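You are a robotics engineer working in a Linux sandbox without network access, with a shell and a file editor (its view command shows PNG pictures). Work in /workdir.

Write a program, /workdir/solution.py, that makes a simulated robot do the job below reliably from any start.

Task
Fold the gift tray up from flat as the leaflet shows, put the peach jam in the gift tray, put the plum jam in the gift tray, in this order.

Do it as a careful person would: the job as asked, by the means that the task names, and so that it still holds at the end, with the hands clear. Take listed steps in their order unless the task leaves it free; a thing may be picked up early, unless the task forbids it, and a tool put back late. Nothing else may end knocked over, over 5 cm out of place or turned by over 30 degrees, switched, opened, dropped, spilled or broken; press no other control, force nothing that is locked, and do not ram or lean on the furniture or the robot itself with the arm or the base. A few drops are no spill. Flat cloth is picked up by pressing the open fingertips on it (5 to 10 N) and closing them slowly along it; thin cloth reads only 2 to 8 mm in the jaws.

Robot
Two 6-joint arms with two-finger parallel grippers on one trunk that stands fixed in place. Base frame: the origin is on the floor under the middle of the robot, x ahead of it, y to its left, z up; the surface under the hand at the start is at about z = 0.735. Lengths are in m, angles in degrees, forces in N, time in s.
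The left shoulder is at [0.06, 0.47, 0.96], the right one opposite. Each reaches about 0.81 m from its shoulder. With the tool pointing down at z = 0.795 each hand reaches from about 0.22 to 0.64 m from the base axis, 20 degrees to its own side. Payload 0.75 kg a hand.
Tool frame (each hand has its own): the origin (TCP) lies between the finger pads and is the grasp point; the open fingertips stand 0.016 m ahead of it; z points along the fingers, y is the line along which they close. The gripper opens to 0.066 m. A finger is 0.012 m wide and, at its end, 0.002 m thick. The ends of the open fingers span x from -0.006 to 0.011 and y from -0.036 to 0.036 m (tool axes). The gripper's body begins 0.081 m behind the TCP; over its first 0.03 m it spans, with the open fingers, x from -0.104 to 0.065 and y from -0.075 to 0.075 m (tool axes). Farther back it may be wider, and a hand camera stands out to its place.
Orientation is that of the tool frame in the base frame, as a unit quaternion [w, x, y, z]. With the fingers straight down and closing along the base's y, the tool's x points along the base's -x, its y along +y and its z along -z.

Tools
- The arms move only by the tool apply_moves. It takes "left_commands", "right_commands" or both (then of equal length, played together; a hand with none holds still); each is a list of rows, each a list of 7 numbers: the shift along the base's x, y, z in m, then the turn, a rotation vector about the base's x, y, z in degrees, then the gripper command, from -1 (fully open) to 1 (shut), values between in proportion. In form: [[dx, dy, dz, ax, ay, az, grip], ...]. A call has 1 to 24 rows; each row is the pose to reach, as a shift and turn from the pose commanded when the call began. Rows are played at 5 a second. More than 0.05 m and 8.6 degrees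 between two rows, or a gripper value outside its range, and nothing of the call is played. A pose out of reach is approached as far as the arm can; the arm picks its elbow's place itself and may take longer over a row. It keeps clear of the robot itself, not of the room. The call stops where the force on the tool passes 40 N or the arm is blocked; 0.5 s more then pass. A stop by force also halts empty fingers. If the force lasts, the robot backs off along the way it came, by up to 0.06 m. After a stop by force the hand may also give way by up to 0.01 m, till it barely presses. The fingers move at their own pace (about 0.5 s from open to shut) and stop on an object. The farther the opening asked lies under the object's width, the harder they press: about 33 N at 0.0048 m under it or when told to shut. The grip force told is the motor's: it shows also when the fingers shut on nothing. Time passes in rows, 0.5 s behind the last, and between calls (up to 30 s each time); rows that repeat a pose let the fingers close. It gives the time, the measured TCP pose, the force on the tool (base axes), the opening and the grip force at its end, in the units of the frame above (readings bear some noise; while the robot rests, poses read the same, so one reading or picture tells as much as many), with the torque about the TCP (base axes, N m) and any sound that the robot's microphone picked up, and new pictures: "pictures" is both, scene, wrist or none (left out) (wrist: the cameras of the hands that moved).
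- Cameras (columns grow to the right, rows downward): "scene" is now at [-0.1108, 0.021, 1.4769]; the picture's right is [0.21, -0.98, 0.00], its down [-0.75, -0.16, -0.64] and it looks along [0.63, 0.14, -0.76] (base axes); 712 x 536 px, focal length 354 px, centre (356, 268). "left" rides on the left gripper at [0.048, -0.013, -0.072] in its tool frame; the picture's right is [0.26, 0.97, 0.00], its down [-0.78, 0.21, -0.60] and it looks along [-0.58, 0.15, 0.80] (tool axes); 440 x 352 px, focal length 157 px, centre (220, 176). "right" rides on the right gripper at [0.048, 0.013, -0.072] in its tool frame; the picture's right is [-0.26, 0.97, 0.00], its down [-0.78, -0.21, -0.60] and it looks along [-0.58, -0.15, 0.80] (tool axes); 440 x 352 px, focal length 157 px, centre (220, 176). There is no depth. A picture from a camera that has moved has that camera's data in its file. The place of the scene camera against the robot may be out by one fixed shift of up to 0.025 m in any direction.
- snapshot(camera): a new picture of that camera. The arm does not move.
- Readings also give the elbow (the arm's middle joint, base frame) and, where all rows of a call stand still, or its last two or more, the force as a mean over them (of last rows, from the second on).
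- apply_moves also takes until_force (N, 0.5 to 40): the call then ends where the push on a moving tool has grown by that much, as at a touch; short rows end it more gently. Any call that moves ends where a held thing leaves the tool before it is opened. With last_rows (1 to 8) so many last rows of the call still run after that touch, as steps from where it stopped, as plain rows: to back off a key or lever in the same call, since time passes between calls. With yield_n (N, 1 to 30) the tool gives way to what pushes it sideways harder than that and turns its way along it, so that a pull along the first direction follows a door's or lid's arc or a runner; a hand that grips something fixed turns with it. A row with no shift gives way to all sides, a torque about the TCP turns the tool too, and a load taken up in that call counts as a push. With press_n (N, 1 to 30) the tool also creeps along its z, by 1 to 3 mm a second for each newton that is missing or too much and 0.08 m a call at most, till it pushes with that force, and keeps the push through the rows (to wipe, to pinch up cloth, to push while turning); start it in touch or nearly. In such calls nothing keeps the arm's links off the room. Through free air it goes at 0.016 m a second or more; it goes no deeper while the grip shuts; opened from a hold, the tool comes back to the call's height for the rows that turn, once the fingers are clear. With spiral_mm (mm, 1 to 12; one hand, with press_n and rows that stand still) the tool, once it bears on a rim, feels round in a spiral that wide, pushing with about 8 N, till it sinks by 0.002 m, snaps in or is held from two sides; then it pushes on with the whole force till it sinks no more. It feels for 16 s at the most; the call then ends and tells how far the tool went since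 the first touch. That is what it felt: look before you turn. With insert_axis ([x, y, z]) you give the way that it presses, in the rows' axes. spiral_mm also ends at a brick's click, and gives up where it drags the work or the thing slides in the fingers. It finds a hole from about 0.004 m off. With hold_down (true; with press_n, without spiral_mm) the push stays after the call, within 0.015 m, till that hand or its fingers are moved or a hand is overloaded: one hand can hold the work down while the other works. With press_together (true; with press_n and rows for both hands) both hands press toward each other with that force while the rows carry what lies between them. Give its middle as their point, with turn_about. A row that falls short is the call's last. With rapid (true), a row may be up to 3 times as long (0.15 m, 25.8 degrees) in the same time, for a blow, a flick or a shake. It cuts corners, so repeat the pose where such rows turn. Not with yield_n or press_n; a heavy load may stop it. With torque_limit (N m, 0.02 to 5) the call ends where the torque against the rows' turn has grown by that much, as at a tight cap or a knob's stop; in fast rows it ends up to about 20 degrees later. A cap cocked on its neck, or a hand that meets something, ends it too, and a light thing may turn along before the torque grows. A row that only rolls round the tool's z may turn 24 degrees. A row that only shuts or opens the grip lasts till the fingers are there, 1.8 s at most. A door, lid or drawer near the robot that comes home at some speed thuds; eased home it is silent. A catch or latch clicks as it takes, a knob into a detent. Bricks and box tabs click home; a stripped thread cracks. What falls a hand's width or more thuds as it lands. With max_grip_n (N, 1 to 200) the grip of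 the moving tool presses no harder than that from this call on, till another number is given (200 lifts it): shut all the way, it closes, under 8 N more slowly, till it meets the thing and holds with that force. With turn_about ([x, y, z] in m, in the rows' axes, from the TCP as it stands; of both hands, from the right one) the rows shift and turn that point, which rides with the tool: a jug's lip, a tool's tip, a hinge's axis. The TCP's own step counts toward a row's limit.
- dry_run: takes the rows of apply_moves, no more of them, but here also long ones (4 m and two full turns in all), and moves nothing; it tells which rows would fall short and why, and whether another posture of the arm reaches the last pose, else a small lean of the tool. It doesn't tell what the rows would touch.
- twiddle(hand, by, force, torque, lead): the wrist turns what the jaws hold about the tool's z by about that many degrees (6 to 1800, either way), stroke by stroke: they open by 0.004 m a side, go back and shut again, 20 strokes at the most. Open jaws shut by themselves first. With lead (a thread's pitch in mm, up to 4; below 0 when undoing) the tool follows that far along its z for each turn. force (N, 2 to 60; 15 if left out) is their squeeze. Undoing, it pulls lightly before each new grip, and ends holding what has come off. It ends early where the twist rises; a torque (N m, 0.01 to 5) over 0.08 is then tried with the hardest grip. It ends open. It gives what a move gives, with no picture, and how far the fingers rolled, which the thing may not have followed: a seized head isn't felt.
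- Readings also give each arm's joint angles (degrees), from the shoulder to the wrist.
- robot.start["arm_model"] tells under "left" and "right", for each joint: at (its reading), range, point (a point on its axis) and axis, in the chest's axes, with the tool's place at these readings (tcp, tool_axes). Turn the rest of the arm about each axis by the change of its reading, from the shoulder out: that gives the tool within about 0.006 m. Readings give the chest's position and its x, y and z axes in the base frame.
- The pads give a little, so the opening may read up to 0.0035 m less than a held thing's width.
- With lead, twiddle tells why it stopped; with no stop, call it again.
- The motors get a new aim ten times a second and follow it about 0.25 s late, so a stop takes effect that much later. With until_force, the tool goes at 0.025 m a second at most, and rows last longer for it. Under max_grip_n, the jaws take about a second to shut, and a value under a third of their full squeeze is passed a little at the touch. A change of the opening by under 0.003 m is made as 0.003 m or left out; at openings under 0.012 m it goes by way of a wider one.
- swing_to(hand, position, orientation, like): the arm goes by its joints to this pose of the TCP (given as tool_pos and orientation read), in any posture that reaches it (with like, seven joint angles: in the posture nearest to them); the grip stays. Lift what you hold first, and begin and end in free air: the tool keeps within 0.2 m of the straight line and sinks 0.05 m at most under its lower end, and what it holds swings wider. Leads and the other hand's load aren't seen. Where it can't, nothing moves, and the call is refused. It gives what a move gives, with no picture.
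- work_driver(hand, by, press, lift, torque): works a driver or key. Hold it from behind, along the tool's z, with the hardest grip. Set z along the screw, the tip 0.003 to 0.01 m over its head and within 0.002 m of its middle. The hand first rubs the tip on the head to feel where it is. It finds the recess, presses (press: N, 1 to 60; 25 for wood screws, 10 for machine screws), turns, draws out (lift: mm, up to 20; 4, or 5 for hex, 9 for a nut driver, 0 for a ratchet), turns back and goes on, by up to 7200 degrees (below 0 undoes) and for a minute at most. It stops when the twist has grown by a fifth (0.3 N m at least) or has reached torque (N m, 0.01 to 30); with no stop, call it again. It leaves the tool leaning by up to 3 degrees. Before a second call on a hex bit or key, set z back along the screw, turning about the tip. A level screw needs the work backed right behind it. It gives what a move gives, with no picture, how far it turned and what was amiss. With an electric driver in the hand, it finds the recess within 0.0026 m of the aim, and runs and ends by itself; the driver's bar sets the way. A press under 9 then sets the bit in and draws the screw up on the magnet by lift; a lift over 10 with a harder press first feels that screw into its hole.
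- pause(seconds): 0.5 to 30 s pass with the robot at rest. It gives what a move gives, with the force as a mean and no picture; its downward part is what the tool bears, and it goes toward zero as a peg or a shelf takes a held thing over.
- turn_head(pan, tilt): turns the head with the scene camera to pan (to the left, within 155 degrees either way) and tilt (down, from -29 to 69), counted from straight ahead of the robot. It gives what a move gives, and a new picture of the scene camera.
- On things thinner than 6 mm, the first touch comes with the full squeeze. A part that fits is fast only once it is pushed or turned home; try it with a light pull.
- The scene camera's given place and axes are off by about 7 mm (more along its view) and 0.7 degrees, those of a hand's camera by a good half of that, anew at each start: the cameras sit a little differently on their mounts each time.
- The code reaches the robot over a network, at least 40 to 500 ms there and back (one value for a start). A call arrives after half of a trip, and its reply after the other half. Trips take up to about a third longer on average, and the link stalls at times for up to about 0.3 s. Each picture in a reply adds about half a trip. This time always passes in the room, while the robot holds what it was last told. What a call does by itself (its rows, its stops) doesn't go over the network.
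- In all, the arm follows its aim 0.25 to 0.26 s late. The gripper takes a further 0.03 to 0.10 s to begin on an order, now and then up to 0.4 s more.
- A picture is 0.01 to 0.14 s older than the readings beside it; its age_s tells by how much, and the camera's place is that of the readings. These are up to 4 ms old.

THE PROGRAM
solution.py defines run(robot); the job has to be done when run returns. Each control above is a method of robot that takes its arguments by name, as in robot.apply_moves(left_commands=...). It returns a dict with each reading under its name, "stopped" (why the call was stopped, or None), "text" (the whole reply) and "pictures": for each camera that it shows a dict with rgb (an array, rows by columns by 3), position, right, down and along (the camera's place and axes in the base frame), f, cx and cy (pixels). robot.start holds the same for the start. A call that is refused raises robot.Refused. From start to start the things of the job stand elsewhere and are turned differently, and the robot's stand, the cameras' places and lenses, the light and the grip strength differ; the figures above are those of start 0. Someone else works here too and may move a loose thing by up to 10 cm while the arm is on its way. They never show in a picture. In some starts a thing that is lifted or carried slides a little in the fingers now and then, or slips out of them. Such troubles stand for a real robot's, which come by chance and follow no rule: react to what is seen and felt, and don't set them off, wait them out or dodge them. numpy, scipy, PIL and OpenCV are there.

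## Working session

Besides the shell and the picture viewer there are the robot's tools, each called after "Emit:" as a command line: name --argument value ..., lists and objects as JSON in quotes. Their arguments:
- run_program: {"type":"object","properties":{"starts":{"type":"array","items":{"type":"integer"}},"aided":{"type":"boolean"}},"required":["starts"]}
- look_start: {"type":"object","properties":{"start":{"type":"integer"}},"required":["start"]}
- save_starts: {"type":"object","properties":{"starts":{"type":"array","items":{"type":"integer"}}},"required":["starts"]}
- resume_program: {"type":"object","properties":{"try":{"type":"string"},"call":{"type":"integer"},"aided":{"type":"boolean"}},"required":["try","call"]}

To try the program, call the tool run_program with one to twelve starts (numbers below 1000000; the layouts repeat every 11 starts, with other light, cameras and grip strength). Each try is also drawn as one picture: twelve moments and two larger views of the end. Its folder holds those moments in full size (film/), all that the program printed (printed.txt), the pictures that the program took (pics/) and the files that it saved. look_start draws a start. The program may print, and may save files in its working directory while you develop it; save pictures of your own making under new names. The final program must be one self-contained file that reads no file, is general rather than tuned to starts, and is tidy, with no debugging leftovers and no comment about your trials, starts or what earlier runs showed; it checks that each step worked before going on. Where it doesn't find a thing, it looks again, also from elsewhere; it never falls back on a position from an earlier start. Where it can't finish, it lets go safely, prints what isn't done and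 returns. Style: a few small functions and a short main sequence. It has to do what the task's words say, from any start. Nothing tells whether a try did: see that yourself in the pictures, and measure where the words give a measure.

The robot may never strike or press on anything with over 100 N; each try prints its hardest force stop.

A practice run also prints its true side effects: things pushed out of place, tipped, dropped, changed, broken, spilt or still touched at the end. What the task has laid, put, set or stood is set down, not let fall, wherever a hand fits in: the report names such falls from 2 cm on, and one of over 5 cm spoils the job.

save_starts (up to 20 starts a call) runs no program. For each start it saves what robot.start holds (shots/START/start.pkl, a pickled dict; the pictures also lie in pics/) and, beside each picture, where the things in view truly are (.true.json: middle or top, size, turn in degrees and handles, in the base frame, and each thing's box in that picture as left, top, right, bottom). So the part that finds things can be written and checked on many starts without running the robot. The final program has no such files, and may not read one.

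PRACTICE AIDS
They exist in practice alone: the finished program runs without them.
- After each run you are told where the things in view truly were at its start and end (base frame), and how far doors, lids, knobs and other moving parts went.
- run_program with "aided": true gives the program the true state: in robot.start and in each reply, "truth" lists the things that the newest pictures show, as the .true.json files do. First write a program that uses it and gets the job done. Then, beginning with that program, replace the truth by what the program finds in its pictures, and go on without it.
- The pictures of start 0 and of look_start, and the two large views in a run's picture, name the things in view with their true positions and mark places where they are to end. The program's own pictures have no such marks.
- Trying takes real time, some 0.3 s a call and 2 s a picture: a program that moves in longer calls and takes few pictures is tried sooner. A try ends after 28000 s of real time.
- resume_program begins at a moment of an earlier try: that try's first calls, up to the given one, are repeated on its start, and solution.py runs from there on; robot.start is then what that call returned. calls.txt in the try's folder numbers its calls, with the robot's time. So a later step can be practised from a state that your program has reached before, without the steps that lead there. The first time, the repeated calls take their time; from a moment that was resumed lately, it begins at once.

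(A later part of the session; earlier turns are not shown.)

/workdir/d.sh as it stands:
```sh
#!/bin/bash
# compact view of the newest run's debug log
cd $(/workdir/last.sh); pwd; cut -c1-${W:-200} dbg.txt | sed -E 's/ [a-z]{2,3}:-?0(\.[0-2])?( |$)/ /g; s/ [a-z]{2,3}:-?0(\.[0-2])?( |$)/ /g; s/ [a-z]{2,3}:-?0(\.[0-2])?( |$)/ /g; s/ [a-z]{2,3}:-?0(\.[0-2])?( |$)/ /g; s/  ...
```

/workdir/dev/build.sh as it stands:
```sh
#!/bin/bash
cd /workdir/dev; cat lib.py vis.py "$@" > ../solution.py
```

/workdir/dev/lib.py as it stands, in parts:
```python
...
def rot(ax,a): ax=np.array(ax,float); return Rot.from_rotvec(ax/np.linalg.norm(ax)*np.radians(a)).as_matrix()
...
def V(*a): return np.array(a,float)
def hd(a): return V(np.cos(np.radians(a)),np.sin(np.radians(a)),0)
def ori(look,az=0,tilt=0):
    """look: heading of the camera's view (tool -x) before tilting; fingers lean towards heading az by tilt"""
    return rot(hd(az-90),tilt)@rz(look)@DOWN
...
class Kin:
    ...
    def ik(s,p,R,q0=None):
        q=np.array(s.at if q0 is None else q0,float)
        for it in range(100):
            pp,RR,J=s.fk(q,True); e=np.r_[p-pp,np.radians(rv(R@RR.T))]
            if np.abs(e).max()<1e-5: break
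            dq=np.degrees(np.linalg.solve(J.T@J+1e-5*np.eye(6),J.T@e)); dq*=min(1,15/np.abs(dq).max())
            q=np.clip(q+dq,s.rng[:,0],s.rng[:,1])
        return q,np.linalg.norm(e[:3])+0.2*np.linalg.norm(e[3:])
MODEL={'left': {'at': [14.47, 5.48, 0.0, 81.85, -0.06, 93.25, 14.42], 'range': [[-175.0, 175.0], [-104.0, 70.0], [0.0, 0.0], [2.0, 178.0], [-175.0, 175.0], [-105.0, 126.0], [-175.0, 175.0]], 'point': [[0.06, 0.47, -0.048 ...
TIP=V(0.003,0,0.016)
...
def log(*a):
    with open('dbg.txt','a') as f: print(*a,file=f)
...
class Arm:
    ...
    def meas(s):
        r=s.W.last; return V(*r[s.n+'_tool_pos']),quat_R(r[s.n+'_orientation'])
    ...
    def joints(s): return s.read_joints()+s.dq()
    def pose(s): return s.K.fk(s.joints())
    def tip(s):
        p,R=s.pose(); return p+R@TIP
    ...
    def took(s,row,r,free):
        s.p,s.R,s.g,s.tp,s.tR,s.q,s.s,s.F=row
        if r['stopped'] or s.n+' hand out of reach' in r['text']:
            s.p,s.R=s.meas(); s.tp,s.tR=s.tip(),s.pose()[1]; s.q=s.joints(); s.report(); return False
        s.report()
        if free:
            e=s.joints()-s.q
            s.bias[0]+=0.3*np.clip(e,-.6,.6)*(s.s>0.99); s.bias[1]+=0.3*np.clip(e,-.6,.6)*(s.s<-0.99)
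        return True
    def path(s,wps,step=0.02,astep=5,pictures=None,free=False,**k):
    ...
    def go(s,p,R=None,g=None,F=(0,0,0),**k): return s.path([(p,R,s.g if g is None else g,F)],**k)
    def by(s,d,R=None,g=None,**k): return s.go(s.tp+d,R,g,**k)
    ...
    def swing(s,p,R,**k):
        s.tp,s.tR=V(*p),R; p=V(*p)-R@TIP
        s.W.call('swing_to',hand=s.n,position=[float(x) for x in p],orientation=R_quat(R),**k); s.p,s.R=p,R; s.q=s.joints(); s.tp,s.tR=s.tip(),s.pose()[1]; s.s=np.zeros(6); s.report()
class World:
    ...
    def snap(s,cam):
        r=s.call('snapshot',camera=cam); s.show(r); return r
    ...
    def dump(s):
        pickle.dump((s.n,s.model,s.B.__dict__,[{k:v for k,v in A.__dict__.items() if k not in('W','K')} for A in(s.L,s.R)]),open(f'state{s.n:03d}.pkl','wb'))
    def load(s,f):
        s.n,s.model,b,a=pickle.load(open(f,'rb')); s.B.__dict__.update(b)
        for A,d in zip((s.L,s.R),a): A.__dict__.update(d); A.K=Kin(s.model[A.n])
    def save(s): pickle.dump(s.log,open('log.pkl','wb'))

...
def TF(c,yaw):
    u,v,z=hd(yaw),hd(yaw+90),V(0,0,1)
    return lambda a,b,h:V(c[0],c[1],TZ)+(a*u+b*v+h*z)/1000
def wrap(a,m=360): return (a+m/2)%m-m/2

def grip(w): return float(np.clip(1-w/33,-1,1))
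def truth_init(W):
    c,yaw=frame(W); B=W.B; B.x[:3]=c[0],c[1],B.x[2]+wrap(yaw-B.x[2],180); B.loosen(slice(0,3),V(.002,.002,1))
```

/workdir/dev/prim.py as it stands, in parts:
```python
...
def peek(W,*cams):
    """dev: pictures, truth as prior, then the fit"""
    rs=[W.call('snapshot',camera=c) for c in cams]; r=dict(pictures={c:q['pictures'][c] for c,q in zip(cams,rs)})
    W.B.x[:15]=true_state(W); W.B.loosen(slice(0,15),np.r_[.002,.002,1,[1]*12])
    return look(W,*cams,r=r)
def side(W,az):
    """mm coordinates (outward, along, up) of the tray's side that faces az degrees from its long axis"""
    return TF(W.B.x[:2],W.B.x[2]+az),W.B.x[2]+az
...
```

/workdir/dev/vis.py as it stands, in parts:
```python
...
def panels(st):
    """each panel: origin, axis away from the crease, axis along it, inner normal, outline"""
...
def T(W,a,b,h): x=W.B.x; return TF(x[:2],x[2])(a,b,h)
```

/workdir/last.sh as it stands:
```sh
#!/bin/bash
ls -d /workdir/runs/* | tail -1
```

```bash
cd /workdir; ./d.sh
```

```text
/workdir/runs/015_start0
#25 r aim [463.7 -128.9 762.4] d [-2.4 -1.1 -5.3] dq [0. 0.5 0.2 0.1 -0.1 -0.1] F [-1.8 -2.1 -5.6] w 0.0656 g 0.1 t 29.9
#26 l aim [334.8 -130. 750.] d [0.1 2. 1.8] dq [-0.1 -0.4 0.3 0.2 0.5 -0.5] F [3.2 -7.4 -6.8] w 0.0 g 24.9 t 31.6
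#27 l aim [377.5 -129.8 750.] d [-0.7 1.8 -2.6] dq [-0. -0.1 0.7 0.1 -0.4 -0.1] F [-11.1 18.2 4.6] w 0.0 g 24.5 t 32.8
#28 l aim [377.5 -129.8 741.] d [-0.4 2.6 0.7] dq [-0.2 -0.2 0.1 0.5 1. -0.4] F [-4.2 7. 25.3] w 0.0 g 24.9 t 34.4
#29 r aim [465.1 -128.6 759.6] d [-0.4 2.2 -0.4] dq [0.2 0. 0. 0.1 -0.4 0.1] F [-14.2 -12.3 2.6] w 0.0656 g 0.1 t 35.4
#30 r aim [465.1 -128.6 741.6] d [-1.2 1.3 0.8] dq [0.2 0. -0.2 0. 0.3 0.3] F [-11.7 -10.1 11.2] w 0.0652 g 0.1 t 36.2
#31 r aim [465.1 -128.6 741.6] d [1.4 2. -0.5] dq [0.1 0.3 -0.5 -0.1 -0.2 -0.3] F [-5.5 -4.8 5.9] w 0.0508 g 1.3 t 37.7
#32 r aim [469.1 -127.8 741.9] d [0. 0. 0.] dq [0. 0. 0. 0. 0. 0.] F [3.8 2.7 -0.1] w 0.0392 g 0.0 t 38.6 stops so far: 1, the hardest at 40 N stopped in row 2 (left hand): the force on the tool p
 TRUTH [0.384, -0.157, 0.736] -70.0 0 bw:1.3 lbe:0.4 low:0.5 rfe:0.3 
#34 r aim [487.8 -120.7 776.9] d [3.6 4.2 11.2] dq [0.1 -0.9 -0.5 -0. -0. 0.1] F [-17.8 -14.6 1.6] w 0.066 g 0.1 t 40.1 stops so far: 1, the hardest at 40 N
 LOOK ('right', 'scene') 297 441 [381.3 -157.7] -70.1 [-0.6 -0.3 -0.3 -0. 1.9 2.2]
 TRUTH [0.383, -0.157, 0.736] -70.0 0 bw:1.3 lbe:0.4 low:0.4 rfe:0.3 
 tip in tray right [-1.2 118.1 53.6]
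#37 r aim [500.6 -178.3 743.1] d [5.1 2.8 13.8] dq [-0. -1.4 -0.2 -0.1 0.1 -0.5] F [4.5 2.8 3.1] w 0.03 g 0.1 t 43.8 stops so far: 1, the hardest at 40 N
#38 r aim [423.8 -206.1 773.1] d [5. 3.9 8.8] dq [-0.1 -0.7 -0.7 0.4 0.2 1.1] F [15.9 10.1 -5.3] w 0.03 g 0.1 t 47.8 stops so far: 1, the hardest at 40 N
 TRUTH [0.383, -0.157, 0.736] -70.0 0 bw:1.3 lbe:0.4 low:0.4 rfe:0.3 
#40 r aim [452.2 -195.8 812.1] d [4.4 3.4 9.5] dq [0. -0.8 -0.7 -0. 0.1 -0.1] F [0.9 -0.5 -6.4] w 0.03 g 0.1 t 49.5 stops so far: 1, the hardest at 40 N
 LOOK ('right', 'scene') 348 508 [380.8 -159.1] -70.2 [-0.6 -0.1 -0.2 0.2 1.8 2.2]
 TRUTH [0.383, -0.157, 0.736] -70.0 0 bw:1.3 lbe:0.4 low:0.4 rfe:0.3 
 tip in tray right [55.9 59.3 85.]
#43 r aim [325.8 -242.6 815.] d [3.9 5. 9.3] dq [0.3 -0.9 -0.9 -0.2 0.7 0.2] F [9. 7.4 -3.3] w 0.03 g 0.0 t 53.0 stops so far: 1, the hardest at 40 N
#44 r aim [300.8 -187.8 795.] d [23.6 -9.7 20.7] dq [-3.2 -2.7 -0.7 -1. 0.9 4.1] F [-1.9 -31. 16.5] w 0.03 g 0.1 t 54.4 stops so far: 1, the hardest at 40 N
 LOOK ('right',) 100 205 [383.1 -155.6] -70.2 [-0.6 -0.1 -0.3 0.2 1.8 2.3]
 TRUTH [0.384, -0.156, 0.736] -70.0 0 bw:1.3 lbe:0.4 low:0.4 rfe:0.3 
 tip in tray right [19.8 -69.2 80.6]
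#46 r aim [341.8 -188.7 795.1] d [0. 0. 0.] dq [0. 0. 0. 0. 0. 0.] F [-4.4 -6.1 -0.2] w 0.066 g 0.1 t 56.7 stops so far: 2, the hardest at 44 N stopped in row 4 (right hand): the force on the tool p
#47 r aim [347.8 -181.4 793.1] d [0. 0. 0.] dq [0. 0. 0. 0. 0. 0.] F [1.3 -1. 1.5] w 0.066 g 0.1 t 58.1 stops so far: 3, the hardest at 49 N stopped in row 4 (right hand): the force on the tool p
#48 r aim [305.6 -183.5 741.6] d [0.3 0.8 4.5] dq [-0. -0.7 -0.1 0.4 0.7 -0.9] F [-0.8 -0.6 2.6] w 0.0392 g 0.0 t 60.0 stops so far: 3, the hardest at 49 N
#49 r aim [327.1 -175.8 785.4] d [-1.2 1.5 0.8] dq [0.2 0.1 -0.3 0.4 0.6 -0.8] F [-7.2 -4.5 -10.6] w 0.0 g 25.8 t 65.1 stops so far: 3, the hardest at 49 N
 TRUTH [0.386, -0.156, 0.736] -70.0 0 bw:1.3 lbe:0.4 low:0.4 rfe:0.3 
#51 r aim [308.3 -182.6 820.4] d [1.4 2.6 3.5] dq [-0.1 -0.1 -0.8 0.6 0.8 -0.6] F [7.2 8.4 -4.4] w 0.066 g 0.0 t 66.5 stops so far: 3, the hardest at 49 N
 LOOK ('right', 'scene') 305 488 [383.7 -156.8] -70.3 [-0.6 -0.1 -0.1 0.3 2. 2.4]
 TRUTH [0.386, -0.156, 0.736] -70.0 0 bw:1.3 lbe:0.4 low:0.4 rfe:0.3 
 tip in tray right [-2.4 -79. 88.5]
#54 r aim [304.9 -248.6 743.1] d [2.4 2.9 7.6] dq [0.1 -1.3 -0.2 0.2 0.7 -0.3] F [2.7 2.6 4.7] w 0.03 g 0.0 t 70.2 stops so far: 3, the hardest at 49 N
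#55 r aim [381.8 -221.2 773.1] d [1.4 2.3 5.] dq [0. -0.5 -0.5 0.4 0.8 -0.6] F [-9.4 -6.2 2.1] w 0.03 g 0.1 t 74.2 stops so far: 3, the hardest at 49 N
 TRUTH [0.386, -0.156, 0.736] -70.0 0 bw:1.3 lbe:0.4 low:0.4 rfe:0.3 
#57 r aim [353.4 -231.3 812.1] d [0.4 3. 4.4] dq [0.1 -0.3 -0.6 0.8 0.8 -0.7] F [-0.4 -0.6 -7.6] w 0.03 g 0.0 t 75.8 stops so far: 3, the hardest at 49 N
 LOOK ('right', 'scene') 274 520 [383.6 -156.7] -70.4 e-+:0~2 t+:-0~2 i+:-0~2 [-0.6 -0.1 -0.1 0.3 1.9 2.3]
 TRUTH [0.386, -0.156, 0.736] -70.0 0 bw:1.3 lbe:0.4 low:0.4 rfe:0.3 
 tip in tray right [56.9 -52. 81.2]
59 76.2 s snapshot
```

```bash
cd /workdir; ls runs/015_start0/*.png; python3 - <<'E'
from PIL import Image
fs=['036','042','053']
M=Image.new('RGB',(1680,620))
for i,f in enumerate(fs):
    im=Image.open(f'/workdir/runs/015_start0/p{f}_scene.png').crop((300,110,580,420)).resize((560,620),Image.LANCZOS).point(lambda v:int(255*(v/255)**0.6))
    M.paste(im,(560*i,0))
M.save('/tmp/v/a.png')
E
grep "^#32" runs/015_start0/dbg.txt;grep "^#46" runs/015_start0/dbg.txt
```

```text
runs/015_start0/film.png
runs/015_start0/o036_right.png
runs/015_start0/o036_scene.png
runs/015_start0/o042_right.png
runs/015_start0/o042_scene.png
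runs/015_start0/o045_right.png
runs/015_start0/o053_right.png
runs/015_start0/o053_scene.png
runs/015_start0/o059_right.png
runs/015_start0/o059_scene.png
runs/015_start0/p033_right.png
runs/015_start0/p035_right.png
runs/015_start0/p036_scene.png
runs/015_start0/p039_right.png
runs/015_start0/p041_right.png
runs/015_start0/p042_scene.png
runs/015_start0/p045_right.png
runs/015_start0/p050_right.png
runs/015_start0/p052_right.png
runs/015_start0/p053_scene.png
runs/015_start0/p056_right.png
runs/015_start0/p058_right.png
runs/015_start0/p059_scene.png
#32 r aim [ 469.1 -127.8  741.9] d [0. 0. 0.] dq [0. 0. 0. 0. 0. 0.] F [ 3.8  2.7 -0.1] w 0.0392 g 0.0 t 38.6 stops so far: 1, the hardest at 40 N stopped in row 2 (left hand): the force on the tool passed its limit at 40 N (the readings are from after the stop); the commanded pose is now the measured one
#46 r aim [ 341.8 -188.7  795.1] d [0. 0. 0.] dq [0. 0. 0. 0. 0. 0.] F [-4.4 -6.1 -0.2] w 0.066 g 0.1 t 56.7 stops so far: 2, the hardest at 44 N stopped in row 4 (right hand): the force on the tool passed its limit at 44 N (the readings are from after the stop) (hand on the other arm); the commanded pose is now the measured one
```

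View /tmp/v/a.png

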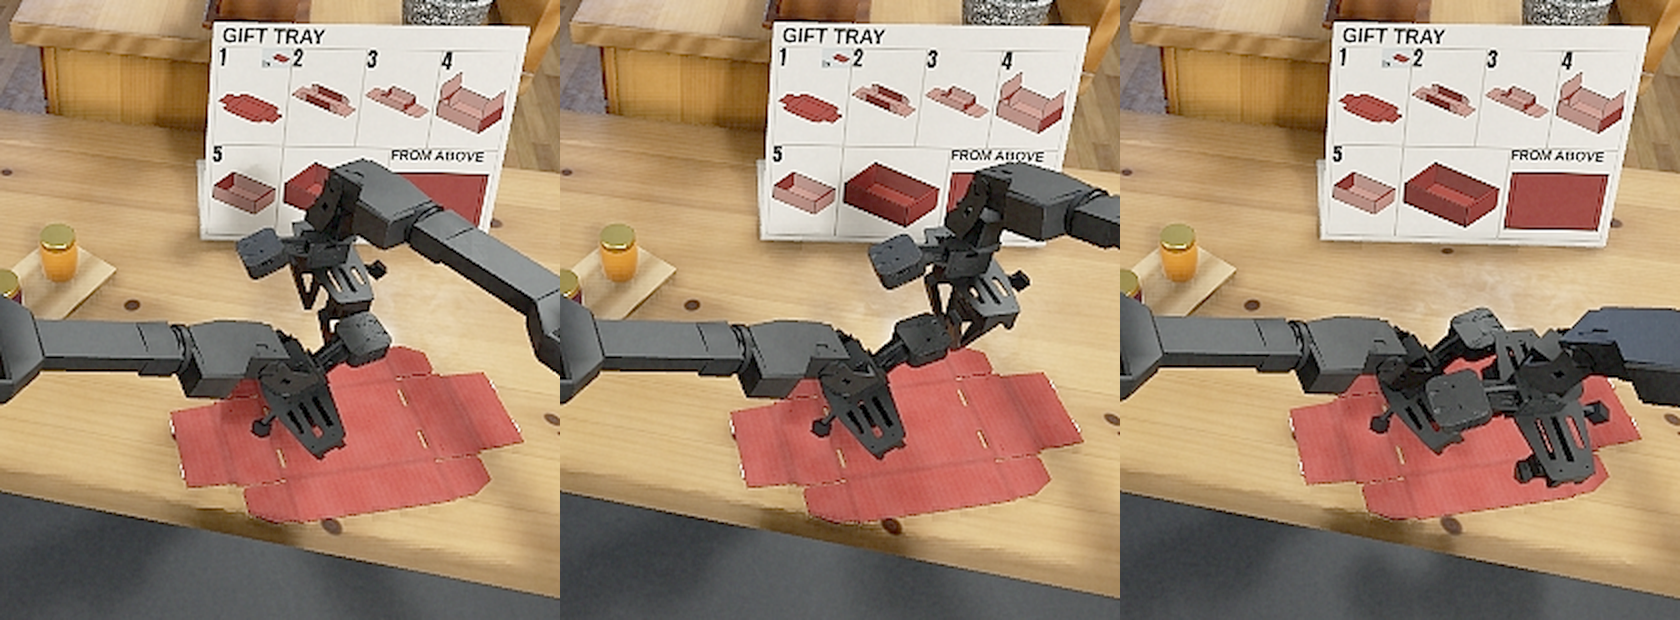

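```bash
cd /workdir; python3 - <<'E'
import pickle,numpy as np
for run in ('013','014','015'):
    L=pickle.load(open(f'runs/{run}_start0/log.pkl','rb'))
    for r in L[:9]: l=r['last']; print(run,r['n'],l['left_wrist_force'],l['left_wrist_torque'],l['left_tool_pos'],l['left_joint angles'])
print(L[0]['last']['text'])
E
```

```text
013 19 [-5.0, 11.4, 4.5] [0.32, 0.17, 0.03] [0.3328, -0.1243, 0.7755] [66.3, 56.5, 0.0, 58.5, -5.3, 35.3, 9.7]
013 20 [-5.0, 11.4, 4.5] [0.32, 0.17, 0.03] [0.3328, -0.1243, 0.7755] [66.3, 56.5, 0.0, 58.5, -5.3, 35.3, 9.7]
013 24 [1.3, -2.9, 19.5] [-0.18, -0.05, 0.05] [0.3382, -0.1171, 0.7485] [65.8, 59.3, 0.0, 58.0, -7.0, 34.5, 7.9]
013 26 [-0.6, -1.1, 21.4] [-0.36, -0.09, 0.0] [0.3378, -0.1172, 0.7485] [65.9, 59.3, 0.0, 58.0, -6.9, 34.5, 7.8]
013 28 [-1.0, 0.1, 22.7] [-0.39, -0.13, -0.04] [0.3372, -0.1175, 0.7487] [65.9, 59.3, 0.0, 58.0, -6.9, 34.5, 7.7]
013 30 [-0.7, -1.4, 22.7] [-0.24, -0.04, -0.06] [0.337, -0.1175, 0.7488] [65.9, 59.3, 0.0, 58.0, -6.9, 34.5, 7.7]
013 32 [0.2, -2.6, 22.3] [-0.29, -0.06, -0.01] [0.3367, -0.1176, 0.7486] [66.0, 59.3, 0.0, 58.0, -6.9, 34.6, 7.7]
013 34 [0.2, -2.4, 21.7] [-0.22, -0.04, 0.0] [0.3367, -0.1176, 0.7486] [66.0, 59.3, 0.0, 58.0, -6.9, 34.6, 7.7]
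013 36 [-0.2, -2.8, 22.1] [-0.15, -0.02, -0.02] [0.3367, -0.1175, 0.7486] [66.0, 59.3, 0.0, 58.0, -6.9, 34.6, 7.7]
014 31 [-1.3, 1.5, 29.3] [0.26, 0.18, 0.03] [0.3635, -0.1312, 0.7483] [64.1, 66.2, 0.0, 43.7, -4.3, 42.5, 4.1]
014 33 [-2.4, 0.3, 27.2] [0.31, 0.2, -0.01] [0.3624, -0.1324, 0.7485] [64.2, 66.2, 0.0, 43.7, -4.2, 42.4, 4.1]
014 35 [-1.6, 0.6, 27.3] [0.27, 0.22, 0.01] [0.3623, -0.1325, 0.7485] [64.2, 66.2, 0.0, 43.7, -4.2, 42.3, 4.1]
014 37 [-1.7, 0.2, 27.9] [0.27, 0.18, 0.0] [0.3621, -0.1326, 0.7485] [64.2, 66.2, 0.0, 43.7, -4.2, 42.3, 4.1]
014 39 [-6.4, 9.7, 23.5] [-0.27, -0.01, -0.03] [0.3619, -0.1329, 0.7485] [64.2, 66.2, 0.0, 43.6, -4.2, 42.3, 4.1]
014 41 [-9.0, 17.7, 26.1] [-0.48, -0.07, -0.07] [0.3613, -0.1331, 0.7487] [64.3, 66.4, 0.0, 43.3, -4.4, 42.7, 4.3]
014 43 [-9.1, 16.6, 25.4] [-0.44, -0.03, -0.01] [0.3611, -0.1332, 0.7487] [64.3, 66.4, 0.0, 43.2, -4.4, 42.8, 4.3]
014 45 [-8.6, 14.7, 26.2] [-0.42, -0.06, -0.05] [0.361, -0.1333, 0.7486] [64.4, 66.4, 0.0, 43.2, -4.4, 42.8, 4.4]
014 47 [-7.7, 13.8, 25.9] [-0.43, -0.03, -0.03] [0.361, -0.1334, 0.7486] [64.4, 66.4, 0.0, 43.1, -4.4, 42.8, 4.4]
015 33 [-4.2, 7.8, 1.5] [-0.31, -0.13, 0.01] [0.3775, -0.1159, 0.7486] [62.0, 63.8, 0.0, 48.5, -2.6, 39.8, 1.1]
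015 35 [-2.0, 2.9, -1.4] [-0.29, -0.1, -0.01] [0.3773, -0.1158, 0.7486] [62.1, 63.8, 0.0, 48.5, -2.6, 39.8, 1.1]
015 36 [-2.0, 2.9, -1.4] [-0.29, -0.1, -0.01] [0.3773, -0.1158, 0.7486] [62.1, 63.8, 0.0, 48.5, -2.6, 39.8, 1.1]
015 39 [-2.6, -0.3, -0.6] [0.01, -0.55, -0.07] [0.3719, -0.1186, 0.7489] [62.6, 63.8, 0.0, 48.5, -2.6, 39.9, 0.1]
015 41 [-0.1, 0.1, -0.5] [-0.16, -0.11, -0.04] [0.3775, -0.1161, 0.7492] [62.1, 63.8, 0.0, 48.5, -2.6, 40.0, 0.9]
015 42 [-0.1, 0.1, -0.5] [-0.16, -0.11, -0.04] [0.3775, -0.1161, 0.7492] [62.1, 63.8, 0.0, 48.5, -2.6, 40.0, 0.9]
015 45 [-4.1, 11.9, 0.1] [-3.38, -0.34, -0.02] [0.3803, -0.1135, 0.7484] [61.6, 63.8, 0.0, 48.5, -2.0, 40.1, 3.4]
015 50 [6.5, -1.5, 1.4] [-0.31, 0.73, 0.06] [0.3917, -0.1079, 0.7493] [60.6, 63.6, 0.0, 48.9, -2.4, 39.6, 2.6]
015 52 [2.5, -4.8, -0.2] [-0.04, 0.05, 0.04] [0.382, -0.1133, 0.7494] [61.5, 63.6, 0.0, 48.9, -2.4, 39.6, 1.4]
clock: 38.6
left_tool_pos: [0.3775, -0.1159, 0.7486]
left_orientation: [0.216, 0.503, 0.829, -0.111]
left_wrist_force: [-4.2, 7.8, 1.5]
left_wrist_torque: [-0.31, -0.13, 0.01]
left_gripper_width: 0.0
left_gripper_force: 0.1
left_joint angles: [62.0, 63.8, 0.0, 48.5, -2.6, 39.8, 1.1]
left_elbow: [0.199, 0.2092, 1.039]
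right_tool_pos: [0.4695, -0.1169, 0.7539]
right_orientation: [0.04, 0.838, -0.543, -0.033]
right_wrist_force: [3.8, 2.7, -0.1]
right_wrist_torque: [-0.17, 0.14, 0.01]
right_gripper_width: 0.0392
right_gripper_force: 0.0
right_joint angles: [39.9, 57.2, 0.0, 56.3, 2.4, 71.9, -75.1]
right_elbow: [0.2781, -0.2872, 1.0721]
right joints allow a turn about the tool's z of: [250.0, -30.0]
chest position: [0.0, 0.0, 0.9599]
chest axes: [[1.0, 0.0, 0.0], [0.0, 1.0, 0.0], [0.0, 0.0, 1.0]]
head pan, tilt: [12.4, 49.9]
stops so far: 1, the hardest at 40 N
stopped in row 2 (left hand): the force on the tool passed its limit at 40 N (the readings are from after the stop); the commanded pose is now the measured one
```

```bash
cd /workdir/dev; cat > col.py <<'E'
exec(open('/workdir/dev/lib.py').read()); exec(open('/workdir/dev/vis.py').read())
from scipy.spatial import cKDTree
def box(x,y,z,st=7):
    g=[np.linspace(a,b,max(2,int(np.ceil((b-a)/st))+1)) for a,b in(x,y,z)]
    P=np.stack(np.meshgrid(*g,indexing='ij'),-1).reshape(-1,3)
    return P[np.any((P==[x[0],y[0],z[0]])|(P==[x[1],y[1],z[1]]),1)]
def body(side):
    s=1 if side=='left' else -1
    rail=box((-27,27),(-75,75),(-112,-81)); rail[:,0]*=1-0.4*np.abs(rail[:,1])/75
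    return np.r_[rail,box((-27,27),(-27,27),(-160,-112)),box((-22,22),(-35,35),(-225,-160)),box((-104,-58),(-23,23),(-128,-85)),box((-58,-27),(-15,15),(-128,-100)),box((25,60),(-s*13-10,-s*13+10),(-90,-62))]/1000
def fingers(w,upto=16):
    P=[]
    for z in np.arange(-81,upto+.1,6):
        t=(16-z)/97
        for s in(1,-1):
            for x in np.linspace(-2-18*t,8+14*t,4):
                for y in np.linspace(w/2,w/2+2+40*t,4): P.append((x,s*y,z))
    return np.array(P)/1000
BODY={n:body(n) for n in('left','right')}
KIN={n:Kin(MODEL[n]) for n in MODEL}
def solve(n,tip,R):
    K=KIN[n]; p=tip-R@TIP; az=np.degrees(np.arctan2(p[1]-K.pt[0][1],p[0]-.06)); sg=-1 if n=='left' else 1
    look=np.degrees(np.arctan2(-R[1,0],-R[0,0]))
    best=None
    for q6 in (wrap(sg*az*1.0-look*(1 if n=='right' else -1)),):
        q,e=K.ik(p,R,[sg*az,50,70,0,70,q6])
        best=(q,e)
    return best
def cloud(n,tip,R,w,q):
    p=tip-R@TIP; P=np.r_[BODY[n],fingers(w)]@R.T+p
    K=KIN[n]; wr=p-R[:,2]*.2
    Rq=rot(K.ax[0],q[0]-K.at[0]); el=K.pt[1]+Rq@rot(K.ax[1],q[1]-K.at[1])@(K.pt[2]-K.pt[1])
    d=(el-wr)/np.linalg.norm(el-wr); a=np.cross(d,[0,0,1]); a/=np.linalg.norm(a); b=np.cross(d,a)
    F=[wr+d*t+.032*(a*np.cos(f)+b*np.sin(f)) for t in np.arange(-.02,.3,.012) for f in np.arange(0,6.28,.5)]
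    return np.r_[P,F]
def gap(A,B): return cKDTree(A).query(B)[0].min()*1000
def tray_cloud(st):
    P=[]
    for o,a,b,n,shape in panels(st)[1:]:
        for p,q in zip(shape,np.roll(shape,-1,0)):
            for t in np.linspace(0,1,int(np.linalg.norm(q-p)/5)+2): xy=p+t*(q-p); P.append(o+(xy[0]*a+xy[1]*b)/1000)
    return np.array(P)
if __name__=='__main__':
    for n,tip,R in(('left',V(.3775,-.13,.738),ori(-60,-60,30)),('left',V(.36,-.05,.738),ori(95,-60,20)),('left',V(.36,-.05,.738),ori(145,-60,20)),('right',V(.465,-.128,.74),ori(110,20,-8)),('right',V(.465,-.128,.74),ori(-70,20,-8))):
        print(n,solve(n,tip,R))
    def H(n,tip,R,w): q,e=solve(n,tip,R); return cloud(n,tip,R,w,q)
    print(gap(H('left',V(.3775,-.13,.738),ori(-60,-60,30),0),H('right',V(.465,-.128,.741),ori(110,20,-8),66)))
    print(gap(H('left',V(.3624,-.146,.738),ori(-60,-60,30),0),H('right',V(.4525,-.133,.777),ori(110,20,-8),20)))
    print(gap(H('left',V(.3775,-.13,.738),ori(-60,-60,30),0),H('right',V(.324,-.197,.815),ori(110,20,-8),30)))
E
python3 col.py
```

```text
left (array([62.5078, 63.8663, 48.1303, -2.0307, 38.0932,  3.722 ]), np.float64(7.2246960658896015e-06))
left (array([ 59.8722,  51.2484,  71.3422,   0.1018,  37.3707, 154.7489]), np.float64(1.2789961222834938e-07))
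left (array([  60.1548,   51.241 ,   71.3619,   -0.1217,   37.3584, -154.8079]), np.float64(1.2967569445021416e-07))
right (array([ 39.4137,  57.0722,  56.3738,   2.7109,  74.1373, -71.5466]), np.float64(7.212320406288978e-08))
right (array([ 38.8114,  56.5897,  57.3551,   2.7266,  73.6351, 107.8299]), np.float64(4.980793141404597e-08))
1.2204788840632157
0.43846566523508174
0.7960611468831721
```

```bash
cd /workdir/dev; cat > des.py <<'E'
exec(open('/workdir/dev/col.py').read().split("if __name__")[0])
import itertools
def cs(a): return np.cos(np.radians(a)),np.sin(np.radians(a))
def H(n,tip,R,w):
    q,e=solve(n,tip,R); return cloud(n,tip,R,w,q),q,e
def wall1(C,sv,u,pitch):
    P=TF(C[:2],C[2]); az=C[2]+90*sv; R=rot(hd(az),pitch)@ori(C[2],az,-8)
    if (R[:,2]@hd(C[2]))*pitch>0: R=rot(hd(az),-pitch)@ori(C[2],az,-8)
    return [(P(u,sv*v,h),R,w) for v,h,w in((82,6,66),(75,25,40),(60,48,30))]
def wall2(C,sv,u,pitch):
    R=wall1(C,sv,u,pitch)[0][1]; P=TF(C[:2],C[2])
    return [(P(u,sv*v,h),R,w) for v,h,w in((105,12,20),(60,36,20),(26,36,20))]
def report(C,hu,hv,tilt,look,poses,az=None):
    P=TF(C[:2],C[2]); tip=P(hu,hv,4); a=np.degrees(np.arctan2(tip[1]-.47,tip[0]-.06)); az=a if az is None else C[2]+az
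    A,q,e=H('left',tip,ori(C[2]+look,az,tilt),0)
    g=[];qs=[]
    for p,R,w in poses:
        Bc,q2,e2=H('right',p,R,w); g.append(gap(A,Bc) if e2<1e-3 else -99); qs.append(q2)
    qs=np.array(qs)
    return min(g) if e<1e-3 else -98,np.round(q),np.round([qs[:,2].min(),qs[:,4].min(),np.abs(qs[:,5]).max()])
if __name__=='__main__':
  for C in ((.37,-.09,-70),(.37,-.09,-90),(.37,-.09,-55)):
    print(C)
    for sv in(1,-1):
        for name,hu,hv,ps in(('w1',-20,-35*sv,wall1(C,sv,10,15)),('w2',-45,0,wall2(C,sv,45,15))):
            for tilt,look in((25,0),(25,90),(25,-90),(25,150),(25,-140)):
                print('  ',sv,name,tilt,look,*report(C,hu,hv,tilt,look,ps))
E
python3 des.py | sed -E 's/([0-9]\.[0-9])[0-9]+/\1/g; s/ +/ /g'
```

```text
(0.3, -0.0, -70)
 1 w1 25 0 17.3 [64. 52. 70. -0. 33. -6.] [ 54. 70. 102.]
 1 w1 25 90 28.0 [64. 52. 71. 0. 32. 83.] [ 54. 70. 102.]
 1 w1 25 -90 39.4 [ 64. 52. 71. -0. 32. -95.] [ 54. 70. 102.]
 1 w1 25 150 31.8 [ 64. 52. 72. 0. 31. 144.] [ 54. 70. 102.]
 1 w1 25 -140 40.7 [ 64. 52. 72. -0. 31. -146.] [ 54. 70. 102.]
 1 w2 25 0 28.0 [ 60. 49. 77. -0. 29. -10.] [48. 62. 99.]
 1 w2 25 90 39.6 [60. 49. 78. 0. 28. 80.] [48. 62. 99.]
 1 w2 25 -90 44.1 [ 61. 48. 78. -0. 28. -99.] [48. 62. 99.]
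 1 w2 25 150 51.6 [ 60. 48. 79. 0. 28. 140.] [48. 62. 99.]
 1 w2 25 -140 58.5 [ 61. 48. 79. -0. 28. -149.] [48. 62. 99.]
 -1 w1 25 0 1.4 [ 58. 54. 66. -0. 35. -12.] [114. 21. 104.]
 -1 w1 25 90 29.6 [57. 54. 66. 0. 34. 77.] [114. 21. 104.]
 -1 w1 25 -90 14.1 [ 58. 54. 67. -0. 34. -102.] [114. 21. 104.]
 -1 w1 25 150 35.1 [ 57. 54. 67. 0. 34. 137.] [114. 21. 104.]
 -1 w1 25 -140 14.4 [ 58. 54. 68. -0. 34. -152.] [114. 21. 104.]
 -1 w2 25 0 4.4 [ 60. 49. 77. -0. 29. -10.] [110. 18. 96.]
 -1 w2 25 90 28.0 [60. 49. 78. 0. 28. 80.] [110. 18. 96.]
 -1 w2 25 -90 27.6 [ 61. 48. 78. -0. 28. -99.] [110. 18. 96.]
 -1 w2 25 150 41.6 [ 60. 48. 79. 0. 28. 140.] [110. 18. 96.]
 -1 w2 25 -140 44.4 [ 61. 48. 79. -0. 28. -149.] [110. 18. 96.]
(0.3, -0.0, -90)
 1 w1 25 0 36.4 [ 63. 51. 74. -0. 31. -27.] [ 71. 57. 117.]
 1 w1 25 90 31.2 [63. 50. 74. 0. 30. 62.] [ 71. 57. 117.]
 1 w1 25 -90 52.3 [ 63. 50. 75. -0. 30. -116.] [ 71. 57. 117.]
 1 w1 25 150 36.5 [ 63. 50. 75. 0. 30. 122.] [ 71. 57. 117.]
 1 w1 25 -140 46.6 [ 63. 50. 76. -0. 29. -167.] [ 71. 57. 117.]
 1 w2 25 0 35.3 [ 59. 50. 76. -0. 30. -31.] [ 71. 50. 112.]
 1 w2 25 90 49.9 [59. 50. 76. 0. 30. 58.] [ 71. 50. 112.]
 1 w2 25 -90 55.2 [ 59. 49. 77. -0. 29. -121.] [ 71. 50. 112.]
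 1 w2 25 150 47.2 [ 59. 49. 77. 0. 29. 118.] [ 71. 50. 112.]
 1 w2 25 -140 56.8 [ 59. 49. 77. -0. 29. -171.] [ 71. 50. 112.]
 -1 w1 25 0 1.6 [ 58. 57. 60. -0. 38. -32.] [113. 18. 145.]
 -1 w1 25 90 15.3 [57. 57. 60. 0. 38. 57.] [113. 18. 145.]
 -1 w1 25 -90 10.3 [ 58. 57. 61. -0. 37. -122.] [113. 18. 145.]
 -1 w1 25 150 23.3 [ 57. 57. 61. 0. 37. 117.] [113. 18. 145.]
 -1 w1 25 -140 4.7 [ 57. 56. 62. -0. 37. -173.] [113. 18. 145.]
 -1 w2 25 0 1.9 [ 59. 50. 76. -0. 30. -31.] [115. 14. 144.]
 -1 w2 25 90 21.7 [59. 50. 76. 0. 30. 58.] [115. 14. 144.]
 -1 w2 25 -90 21.8 [ 59. 49. 77. -0. 29. -121.] [115. 14. 144.]
 -1 w2 25 150 35.9 [ 59. 49. 77. 0. 29. 118.] [115. 14. 144.]
 -1 w2 25 -140 40.5 [ 59. 49. 77. -0. 29. -171.] [115. 14. 144.]
(0.3, -0.0, -55)
 1 w1 25 0 2.2 [64. 54. 66. 0. 35. 9.] [39. 79. 92.]
 1 w1 25 90 22.0 [64. 54. 68. 0. 34. 99.] [39. 79. 92.]
 1 w1 25 -90 31.0 [ 65. 54. 67. -0. 34. -80.] [39. 79. 92.]
 1 w1 25 150 27.8 [ 64. 53. 68. 0. 33. 159.] [39. 79. 92.]
 1 w1 25 -140 33.9 [ 65. 53. 68. -0. 33. -130.] [39. 79. 92.]
 1 w2 25 0 -99 [61. 49. 77. 0. 29. 6.] [16. 70. 92.]
 1 w2 25 90 -99 [61. 48. 78. 0. 28. 96.] [16. 70. 92.]
 1 w2 25 -90 -99 [ 62. 48. 78. -0. 28. -83.] [16. 70. 92.]
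 1 w2 25 150 -99 [ 61. 48. 79. 0. 28. 156.] [16. 70. 92.]
 1 w2 25 -140 -99 [ 62. 48. 79. -0. 28. -133.] [16. 70. 92.]
 -1 w1 25 0 14.2 [58. 53. 69. 0. 33. 3.] [111. 27. 82.]
 -1 w1 25 90 37.6 [58. 52. 70. 0. 32. 92.] [111. 27. 82.]
 -1 w1 25 -90 19.9 [ 58. 52. 70. -0. 32. -86.] [111. 27. 82.]
 -1 w1 25 150 43.4 [ 58. 52. 71. 0. 32. 153.] [111. 27. 82.]
 -1 w1 25 -140 25.3 [ 58. 52. 71. -0. 32. -137.] [111. 27. 82.]
 -1 w2 25 0 5.0 [61. 49. 77. 0. 29. 6.] [104. 26. 78.]
 -1 w2 25 90 29.5 [61. 48. 78. 0. 28. 96.] [104. 26. 78.]
 -1 w2 25 -90 28.9 [ 62. 48. 78. -0. 28. -83.] [104. 26. 78.]
 -1 w2 25 150 43.3 [ 61. 48. 79. 0. 28. 156.] [104. 26. 78.]
 -1 w2 25 -140 45.0 [ 62. 48. 79. -0. 28. -133.] [104. 26. 78.]
```

```bash
cd /workdir/dev; python3 - <<'E'
s=open('lib.py').read()
s=s.replace("s.p,s.R=s.meas(); s.tp,s.tR=s.tip(),s.pose()[1]; s.q=s.joints(); s.report(); return False","s.report(); raise RuntimeError('stopped')")
open('lib.py','w').write(s)
s=open('prim.py').read()
s=s[:s.index('def finger')]+'''
def cs(a): return np.cos(np.radians(a)),np.sin(np.radians(a))
def lean(W,pitch): return rot(hd(W.B.x[2]+90),pitch)
def hold(W,u,v,N=18):
    L=W.L; tip=T(W,u,v,5.5); az=np.degrees(np.arctan2(tip[1]-.47,tip[0]-.06)); o=ori(az+140,az,25)
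    if L.F[2]<0: L.path([(L.tp,None,1),(L.tp+V(0,0,.015),None,1)])
    L.path([(tip+V(0,0,.015),o,1)],free=True); L.go(tip,o,F=(0,0,-N))
def lift(W,az,o,hinge,L,s=0,top=55,G=6):
    R=W.R; P,az=side(W,az); e=hd(az); y=o[:,1]*np.sign(o[:,1]@e)
    f=lambda r,h:(P(r,s,h)-y*.033,o)
    R.go(*f(hinge+L+5,20),g=-1,free=True)
    R.go(*f(hinge+L+5,2),F=(0,0,-5))
    R.go(*f(hinge+L+5,2),g=1,F=(0,0,-5),max_grip_n=G); W.snap('right')
    wp=[(*f(hinge+5+L*cs(t)[0],2+L*cs(t)[1]),1,-4*e) for t in np.linspace(3,top,22)]
    R.path(wp,step=0.01); W.snap('right')
    R.path([(R.tp+V(0,0,.01)+e*.005,None,-1),(R.tp+V(0,0,.035)+e*.02,None,-1)],max_grip_n=200)
def push(W,az,o,hinge,L,s,t0,t1,w=20):
    R=W.R; P,az=side(W,az); e=hd(az); g=grip(w); y=o[:,1]*np.sign(o[:,1]@e)
    f=lambda r,h:(P(r,s,h)-y*w/2000,o,g)
    c,n=cs(t0); r0=hinge+L*c+10; h0=max(L*n-16,6)
    R.path([f(r0,75),f(r0,h0)],free=True)
    wp=[]
    for t in np.arange(t0,t1+.1,(t1-t0)/16):
        c,n=cs(t)
        if t<82: wp.append(f(hinge+L*c+1.5*n-2,np.clip(L*n-14,h0,36)))
        else: wp.append(f(hinge+(34.5*c+1.5)/n,36))
    R.path(wp); W.snap('right')
    R.path([f(hinge+12,36),f(hinge+12,75)])
def wall_ori(W,sv,pitch=12): yaw=W.B.x[2]; return lean(W,pitch)@ori(yaw,yaw+90*sv,-8)
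def wall_push_ori(W,sv,pitch=12): yaw=W.B.x[2]; return lean(W,pitch)@ori(yaw,yaw+90*sv,0)
'''
open('prim.py','w').write(s)
E
cat > e11.py <<'E'
def run(robot):
    W=World(robot); L,R=W.L,W.R; B=W.B
    B.x[2]=-66; truth_init(W); yaw=B.x[2]
    o=lean(W,12)@ori(yaw); log(o[:,2])
    R.swing(T(W,40,0,120),o); L.swing(V(.3,.2,.95),ori(80,-50,15))
    R.go(T(W,40,0,60),free=True); peek(W,'right','scene')
    R.go(T(W,40,0,15),g=1,free=True); R.go(T(W,40,0,4),F=(0,0,-8))
    d=V(.38-B.x[0],-.08-B.x[1],0); R.go(R.tp+d,F=(0,0,-8)); R.go(R.tp); R.by(V(0,0,.06),g=-1)
    B.x[:2]+=d[:2]
    R.go(T(W,70,60,70),wall_ori(W,1),free=True)
    L.swing(T(W,-40,-35,70),ori(80,-60,25)); L.by(V(0,0,-.02),free=True); peek(W,'left','right','scene'); W.dump()
    hold(W,-20,-35)
    lift(W,90,wall_ori(W,1),56.5,53.5,-10); peek(W,'right','left'); W.dump()
    R.go(T(W,100,0,90)); hold(W,-20,35); R.go(T(W,30,-82,60),wall_ori(W,-1))
    lift(W,-90,wall_ori(W,-1),56.5,53.5,10); peek(W,'right','left'); W.dump()
    hold(W,-45,0)
    push(W,-90,wall_push_ori(W,-1),56.5,53.5,45,B.x[4],120); peek(W,'right','left'); W.dump()
    R.go(T(W,70,0,90))
    push(W,90,wall_push_ori(W,1),56.5,53.5,-45,B.x[3],120); peek(W,'right','left','scene'); W.dump()
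E
./build.sh prim.py e11.py; python3 - <<'E'
exec(open('/workdir/dev/lib.py').read())
print((rot(hd(-70+90),12)@ori(-70))[:,2]@hd(-70))
E
```

```text
-0.2079116908177593
```

Emit:
run_program --starts '[0]' --aided true

```text
start 0: the program crashed; ended at 21 s after 18 calls; force stops 0; side effects: gift tray is still touched; picture: runs/016_start0/film.png
truly, at the start (base frame, m): gift tray middle [0.42, -0.012, 0.736], turned -66.0 degrees; peach jam middle [0.559, 0.241, 0.782], turned 71.0 degrees; gift tray inside top [0.423, -0.01, 0.738], turned -66.0 degrees; plum jam middle [0.461, 0.292, 0.782], turned 51.0 degrees; gift tray front wall middle [0.344, -0.047, 0.736], turned to -0.0 degrees (shut 90.0, open 0.0); gift tray right front ear middle [0.393, -0.15, 0.736], turned to -0.0 degrees (shut 90.0, open 0.0); gift tray left front ear middle [0.298, 0.058, 0.736], turned to -0.0 degrees (shut 90.0, open 0.0); gift tray right outer wall middle [0.469, -0.121, 0.736], turned to 0.0 degrees (shut 90.0, open 0.0); gift tray left outer wall middle [0.37, 0.097, 0.736], turned to 0.0 degrees (shut 90.0, open 0.0); gift tray right wall top middle [0.482, -0.148, 0.736], turned to -0.0 degrees (shut 90.0, open 0.0); gift tray back wall middle [0.495, 0.022, 0.736], turned to -0.0 degrees (shut 90.0, open 0.0); gift tray left wall top middle [0.358, 0.124, 0.736], turned to -0.0 degrees (shut 90.0, open 0.0); gift tray right inner wall middle [0.494, -0.175, 0.736], turned to -0.0 degrees (shut 90.0, open 0.0); gift tray right back ear middle [0.542, -0.083, 0.736], turned to -0.0 degrees (shut 90.0, open 0.0); gift tray left back ear middle [0.447, 0.126, 0.736], turned to 0.0 degrees (shut 90.0, open 0.0); gift tray left inner wall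 middle [0.345, 0.151, 0.736], turned to -0.0 degrees (shut 90.0, open 0.0)
truly, at the end (base frame, m): gift tray middle [0.397, -0.067, 0.736], turned -67.0 degrees; peach jam middle [0.559, 0.241, 0.782], turned 71.0 degrees; gift tray inside top [0.4, -0.065, 0.738], turned -67.0 degrees; plum jam middle [0.461, 0.292, 0.782], turned 51.0 degrees; gift tray front wall middle [0.32, -0.1, 0.737], turned to 0.2 degrees (shut 90.0, open 0.0); gift tray right back ear middle [0.517, -0.14, 0.737], turned to 0.0 degrees (shut 90.0, open 0.0); gift tray left outer wall middle [0.349, 0.043, 0.737], turned to 0.1 degrees (shut 90.0, open 0.0); gift tray left front ear middle [0.276, 0.006, 0.737], turned to 0.3 degrees (shut 90.0, open 0.0); gift tray right outer wall middle [0.444, -0.177, 0.737], turned to 0.1 degrees (shut 90.0, open 0.0); gift tray right wall top middle [0.456, -0.204, 0.737], turned to 0.0 degrees (shut 90.0, open 0.0); gift tray left wall top middle [0.337, 0.071, 0.737], turned to -0.0 degrees (shut 90.0, open 0.0); gift tray back wall middle [0.473, -0.034, 0.737], turned to 0.1 degrees (shut 90.0, open 0.0); gift tray right inner wall middle [0.468, -0.231, 0.737], turned to 0.0 degrees (shut 90.0, open 0.0); gift tray left back ear middle [0.426, 0.071, 0.737], turned to 0.0 degrees (shut 90.0, open 0.0); gift tray left inner wall middle [0.325, 0.098, 0.737], turned to -0.0 degrees (shut 90.0, open 0.0); gift tray right front ear middle [0.367, -0.204, 0.737], turned to 0.0 degrees (shut 90.0, open 0.0)
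truly, parts that move: gift tray front wall turns from 90 (shut) to 0 (open) degrees: -0 at the start, -0 to 0.2 on the way, 0.2 at the end; gift tray right front ear turns from 90 (shut) to 0 (open) degrees: -0 at the start, -0 to -0 on the way, 0 at the end; gift tray left front ear turns from 90 (shut) to 0 (open) degrees: -0 at the start, -0 to 0.3 on the way, 0.3 at the end; gift tray right outer wall turns from 90 (shut) to 0 (open) degrees: 0 at the start, 0 to 0.1 on the way, 0.1 at the end; gift tray left outer wall turns from 90 (shut) to 0 (open) degrees: 0 at the start, 0 to 0.1 on the way, 0.1 at the end; gift tray right wall top turns from 90 (shut) to 0 (open) degrees: -0 at the start, -0 to -0 on the way, 0 at the end; gift tray back wall turns from 90 (shut) to 0 (open) degrees: -0 at the start, -0 to 0.1 on the way, 0.1 at the end; gift tray left wall top turns from 90 (shut) to 0 (open) degrees: -0 at the start, -0 to -0 on the way, -0 at the end
Traceback (most recent call last):
  File "solution.py", line 433, in run
    lift(W,90,wall_ori(W,1),56.5,53.5,-10); peek(W,'right','left'); W.dump()
    ~~~~^^^^^^^^^^^^^^^^^^^^^^^^^^^^^^^^^^
  File "solution.py", line 401, in lift
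    R.go(*f(hinge+L+5,20),g=-1,free=True)
    ~~~~^^^^^^^^^^^^^^^^^^^^^^^^^^^^^^^^^
  File "solution.py", line 107, in go
    def go(s,p,R=None,g=None,F=(0,0,0),**k): return s.path([(p,R,s.g if g is None else g,F)],**k)
                                                    ~~~~~~^^^^^^^^^^^^^^^^^^^^^^^^^^^^^^^^^^^^^^^
  File "solution.py", line 99, in path
    rows=s.rows(wps,step,astep)
  File "solution.py", line 81, in rows
    if e>1e-3: log('  UNREACHABLE',s.n,mm(pi),round(e,4),q1); raise RuntimeError('unreachable')
                                                              ^^^^^^^^^^^^^^^^^^^^^^^^^^^^^^^^^
RuntimeError: unreachable
```

```bash
cd /workdir; ./d.sh
```

```text
/workdir/runs/016_start0
[-0.0846 0.1899 -0.9781]
#1 r aim [434.2 -50.1 851.1] d [0. 0. 0.] dq [0. 0. 0. 0. 0. 0.] F [0.7 0. 4.6] w 0.066 g 0.1 t 1.4
#2 l aim [300.6 202.1 938.9] d [0. 0. 0.] dq [0. 0. 0. 0. 0. 0.] F [9.1 -7.7 0.9] w 0.066 g 0.0 t 3.7
#3 r aim [436.3 -48.5 795.] d [-0.3 -0.8 -1.4] dq [-0. 0.3 -0.3 -0.2 0.5 0.1] F [1.4 1.6 4.2] w 0.066 g 0.0 t 4.9
 mount right [1.7 1. 0.7] [-0.1566 0.0125 0.1729] 1.0
 LOOK ('right', 'scene') 393 467 [412.6 -13.4] -64.8 [-0.1 -0.2 -0.1 0.3 2.4 1.9]
 TRUTH [0.42, -0.012, 0.736] -66.0 0 
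 tip in tray right [44. -1.8 61.1]
#6 r aim [429.6 -49.6 750.] d [-0.3 1. -0.1] dq [0.1 -0. 0.1 0.1 -0.3 -0.3] F [-12.9 -12.4 2.4] w 0.0 g 25.0 t 7.9
#7 r aim [429.6 -49.6 739.] d [-1.1 0.4 1.1] dq [0.1 -0. -0.2 0. 0.4 -0.] F [-10.8 -12.4 12.] w 0.0 g 24.4 t 8.9
#8 r aim [397. -116.2 739.] d [0.9 2.8 1.8] dq [0.1 0. -0.4 0.2 0.1 -0.1] F [10.7 10.2 0.2] w 0.0 g 24.4 t 10.3
#9 r aim [397. -116.2 739.] d [-0. 1.7 1.5] dq [0.1 -0.3 0.2 0.3 -0.4 0.] F [9.1 7.1 -3.1] w 0.0 g 24.4 t 11.3
#10 r aim [397. -116.2 799.] d [0.2 -1.4 -2.2] dq [-0.1 0.4 -0.2 -0.3 0.3 0.1] F [0.7 1.3 -6.2] w 0.0656 g 0.0 t 12.7
#11 r aim [464.1 -117.9 805.] d [-0.5 -0.9 -0.2] dq [0.1 -0.3 0.6 -0.3 -0.4 0.1] F [-15.5 -10.6 0.6] w 0.0656 g 0.1 t 14.1
#12 l aim [329.5 -51.6 797.] d [0. 0. 0.] dq [0. 0. 0. 0. 0. 0.] F [-4.4 11.3 2.7] w 0.066 g 0.1 t 15.9
#13 l aim [329.5 -51.6 777.] d [0.1 0.7 -0.5] dq [-0. 0. 0. -0.2 0.1 0.2] F [0.2 -2.5 3.5] w 0.066 g 0.0 t 16.7
 mount left [3.2 -2.2 -7.1] [0.2154 0.0187 -0.3115] 1.0
 LOOK ('left', 'right', 'scene') 541 691 [393.3 -70.] -66.4 [0.8 -0.5 -0.1 1.5 -1.3 2.2] [-0.5 -0.1 -0.3 0.2 2.3 2.]
 TRUTH [0.396, -0.066, 0.736] -67.0 0 lfe:0.3 
 tip in tray left [-36.1 -61.5 48.8]
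 tip in tray right [77.3 48.6 70.1]
#17 l aim [353.2 -65.7 755.5] d [-0.6 0.8 -0.2] dq [-0.1 -0.1 0.2 0.7 0. -0.6] F [-7.6 11.7 3.5] w 0.0 g 25.7 t 19.9
#18 l aim [353.2 -65.7 740.5] d [0.1 3.9 -0.3] dq [-0.2 -0.2 0.2 0.3 0.9 -0.4] F [-8.5 14.4 22.1] w 0.0 g 25.9 t 21.1
 UNREACHABLE right [473.1 -47.1 759.5] 0.0385 [40.4164 70. 21.9358 13.7731 89.7098 105.319]
18 21.1 s apply_moves
    rows=s.rows(wps,step,astep)
  File "solution.py", line 81, in rows
    if e>1e-3: log('  UNREACHABLE',s.n,mm(pi),round(e,4),q1); raise RuntimeError('unreachable')
                                                              ^^^^^^^^^^^^^^^^^^^^^^^^^^^^^^^^^
RuntimeError: unreachable
```

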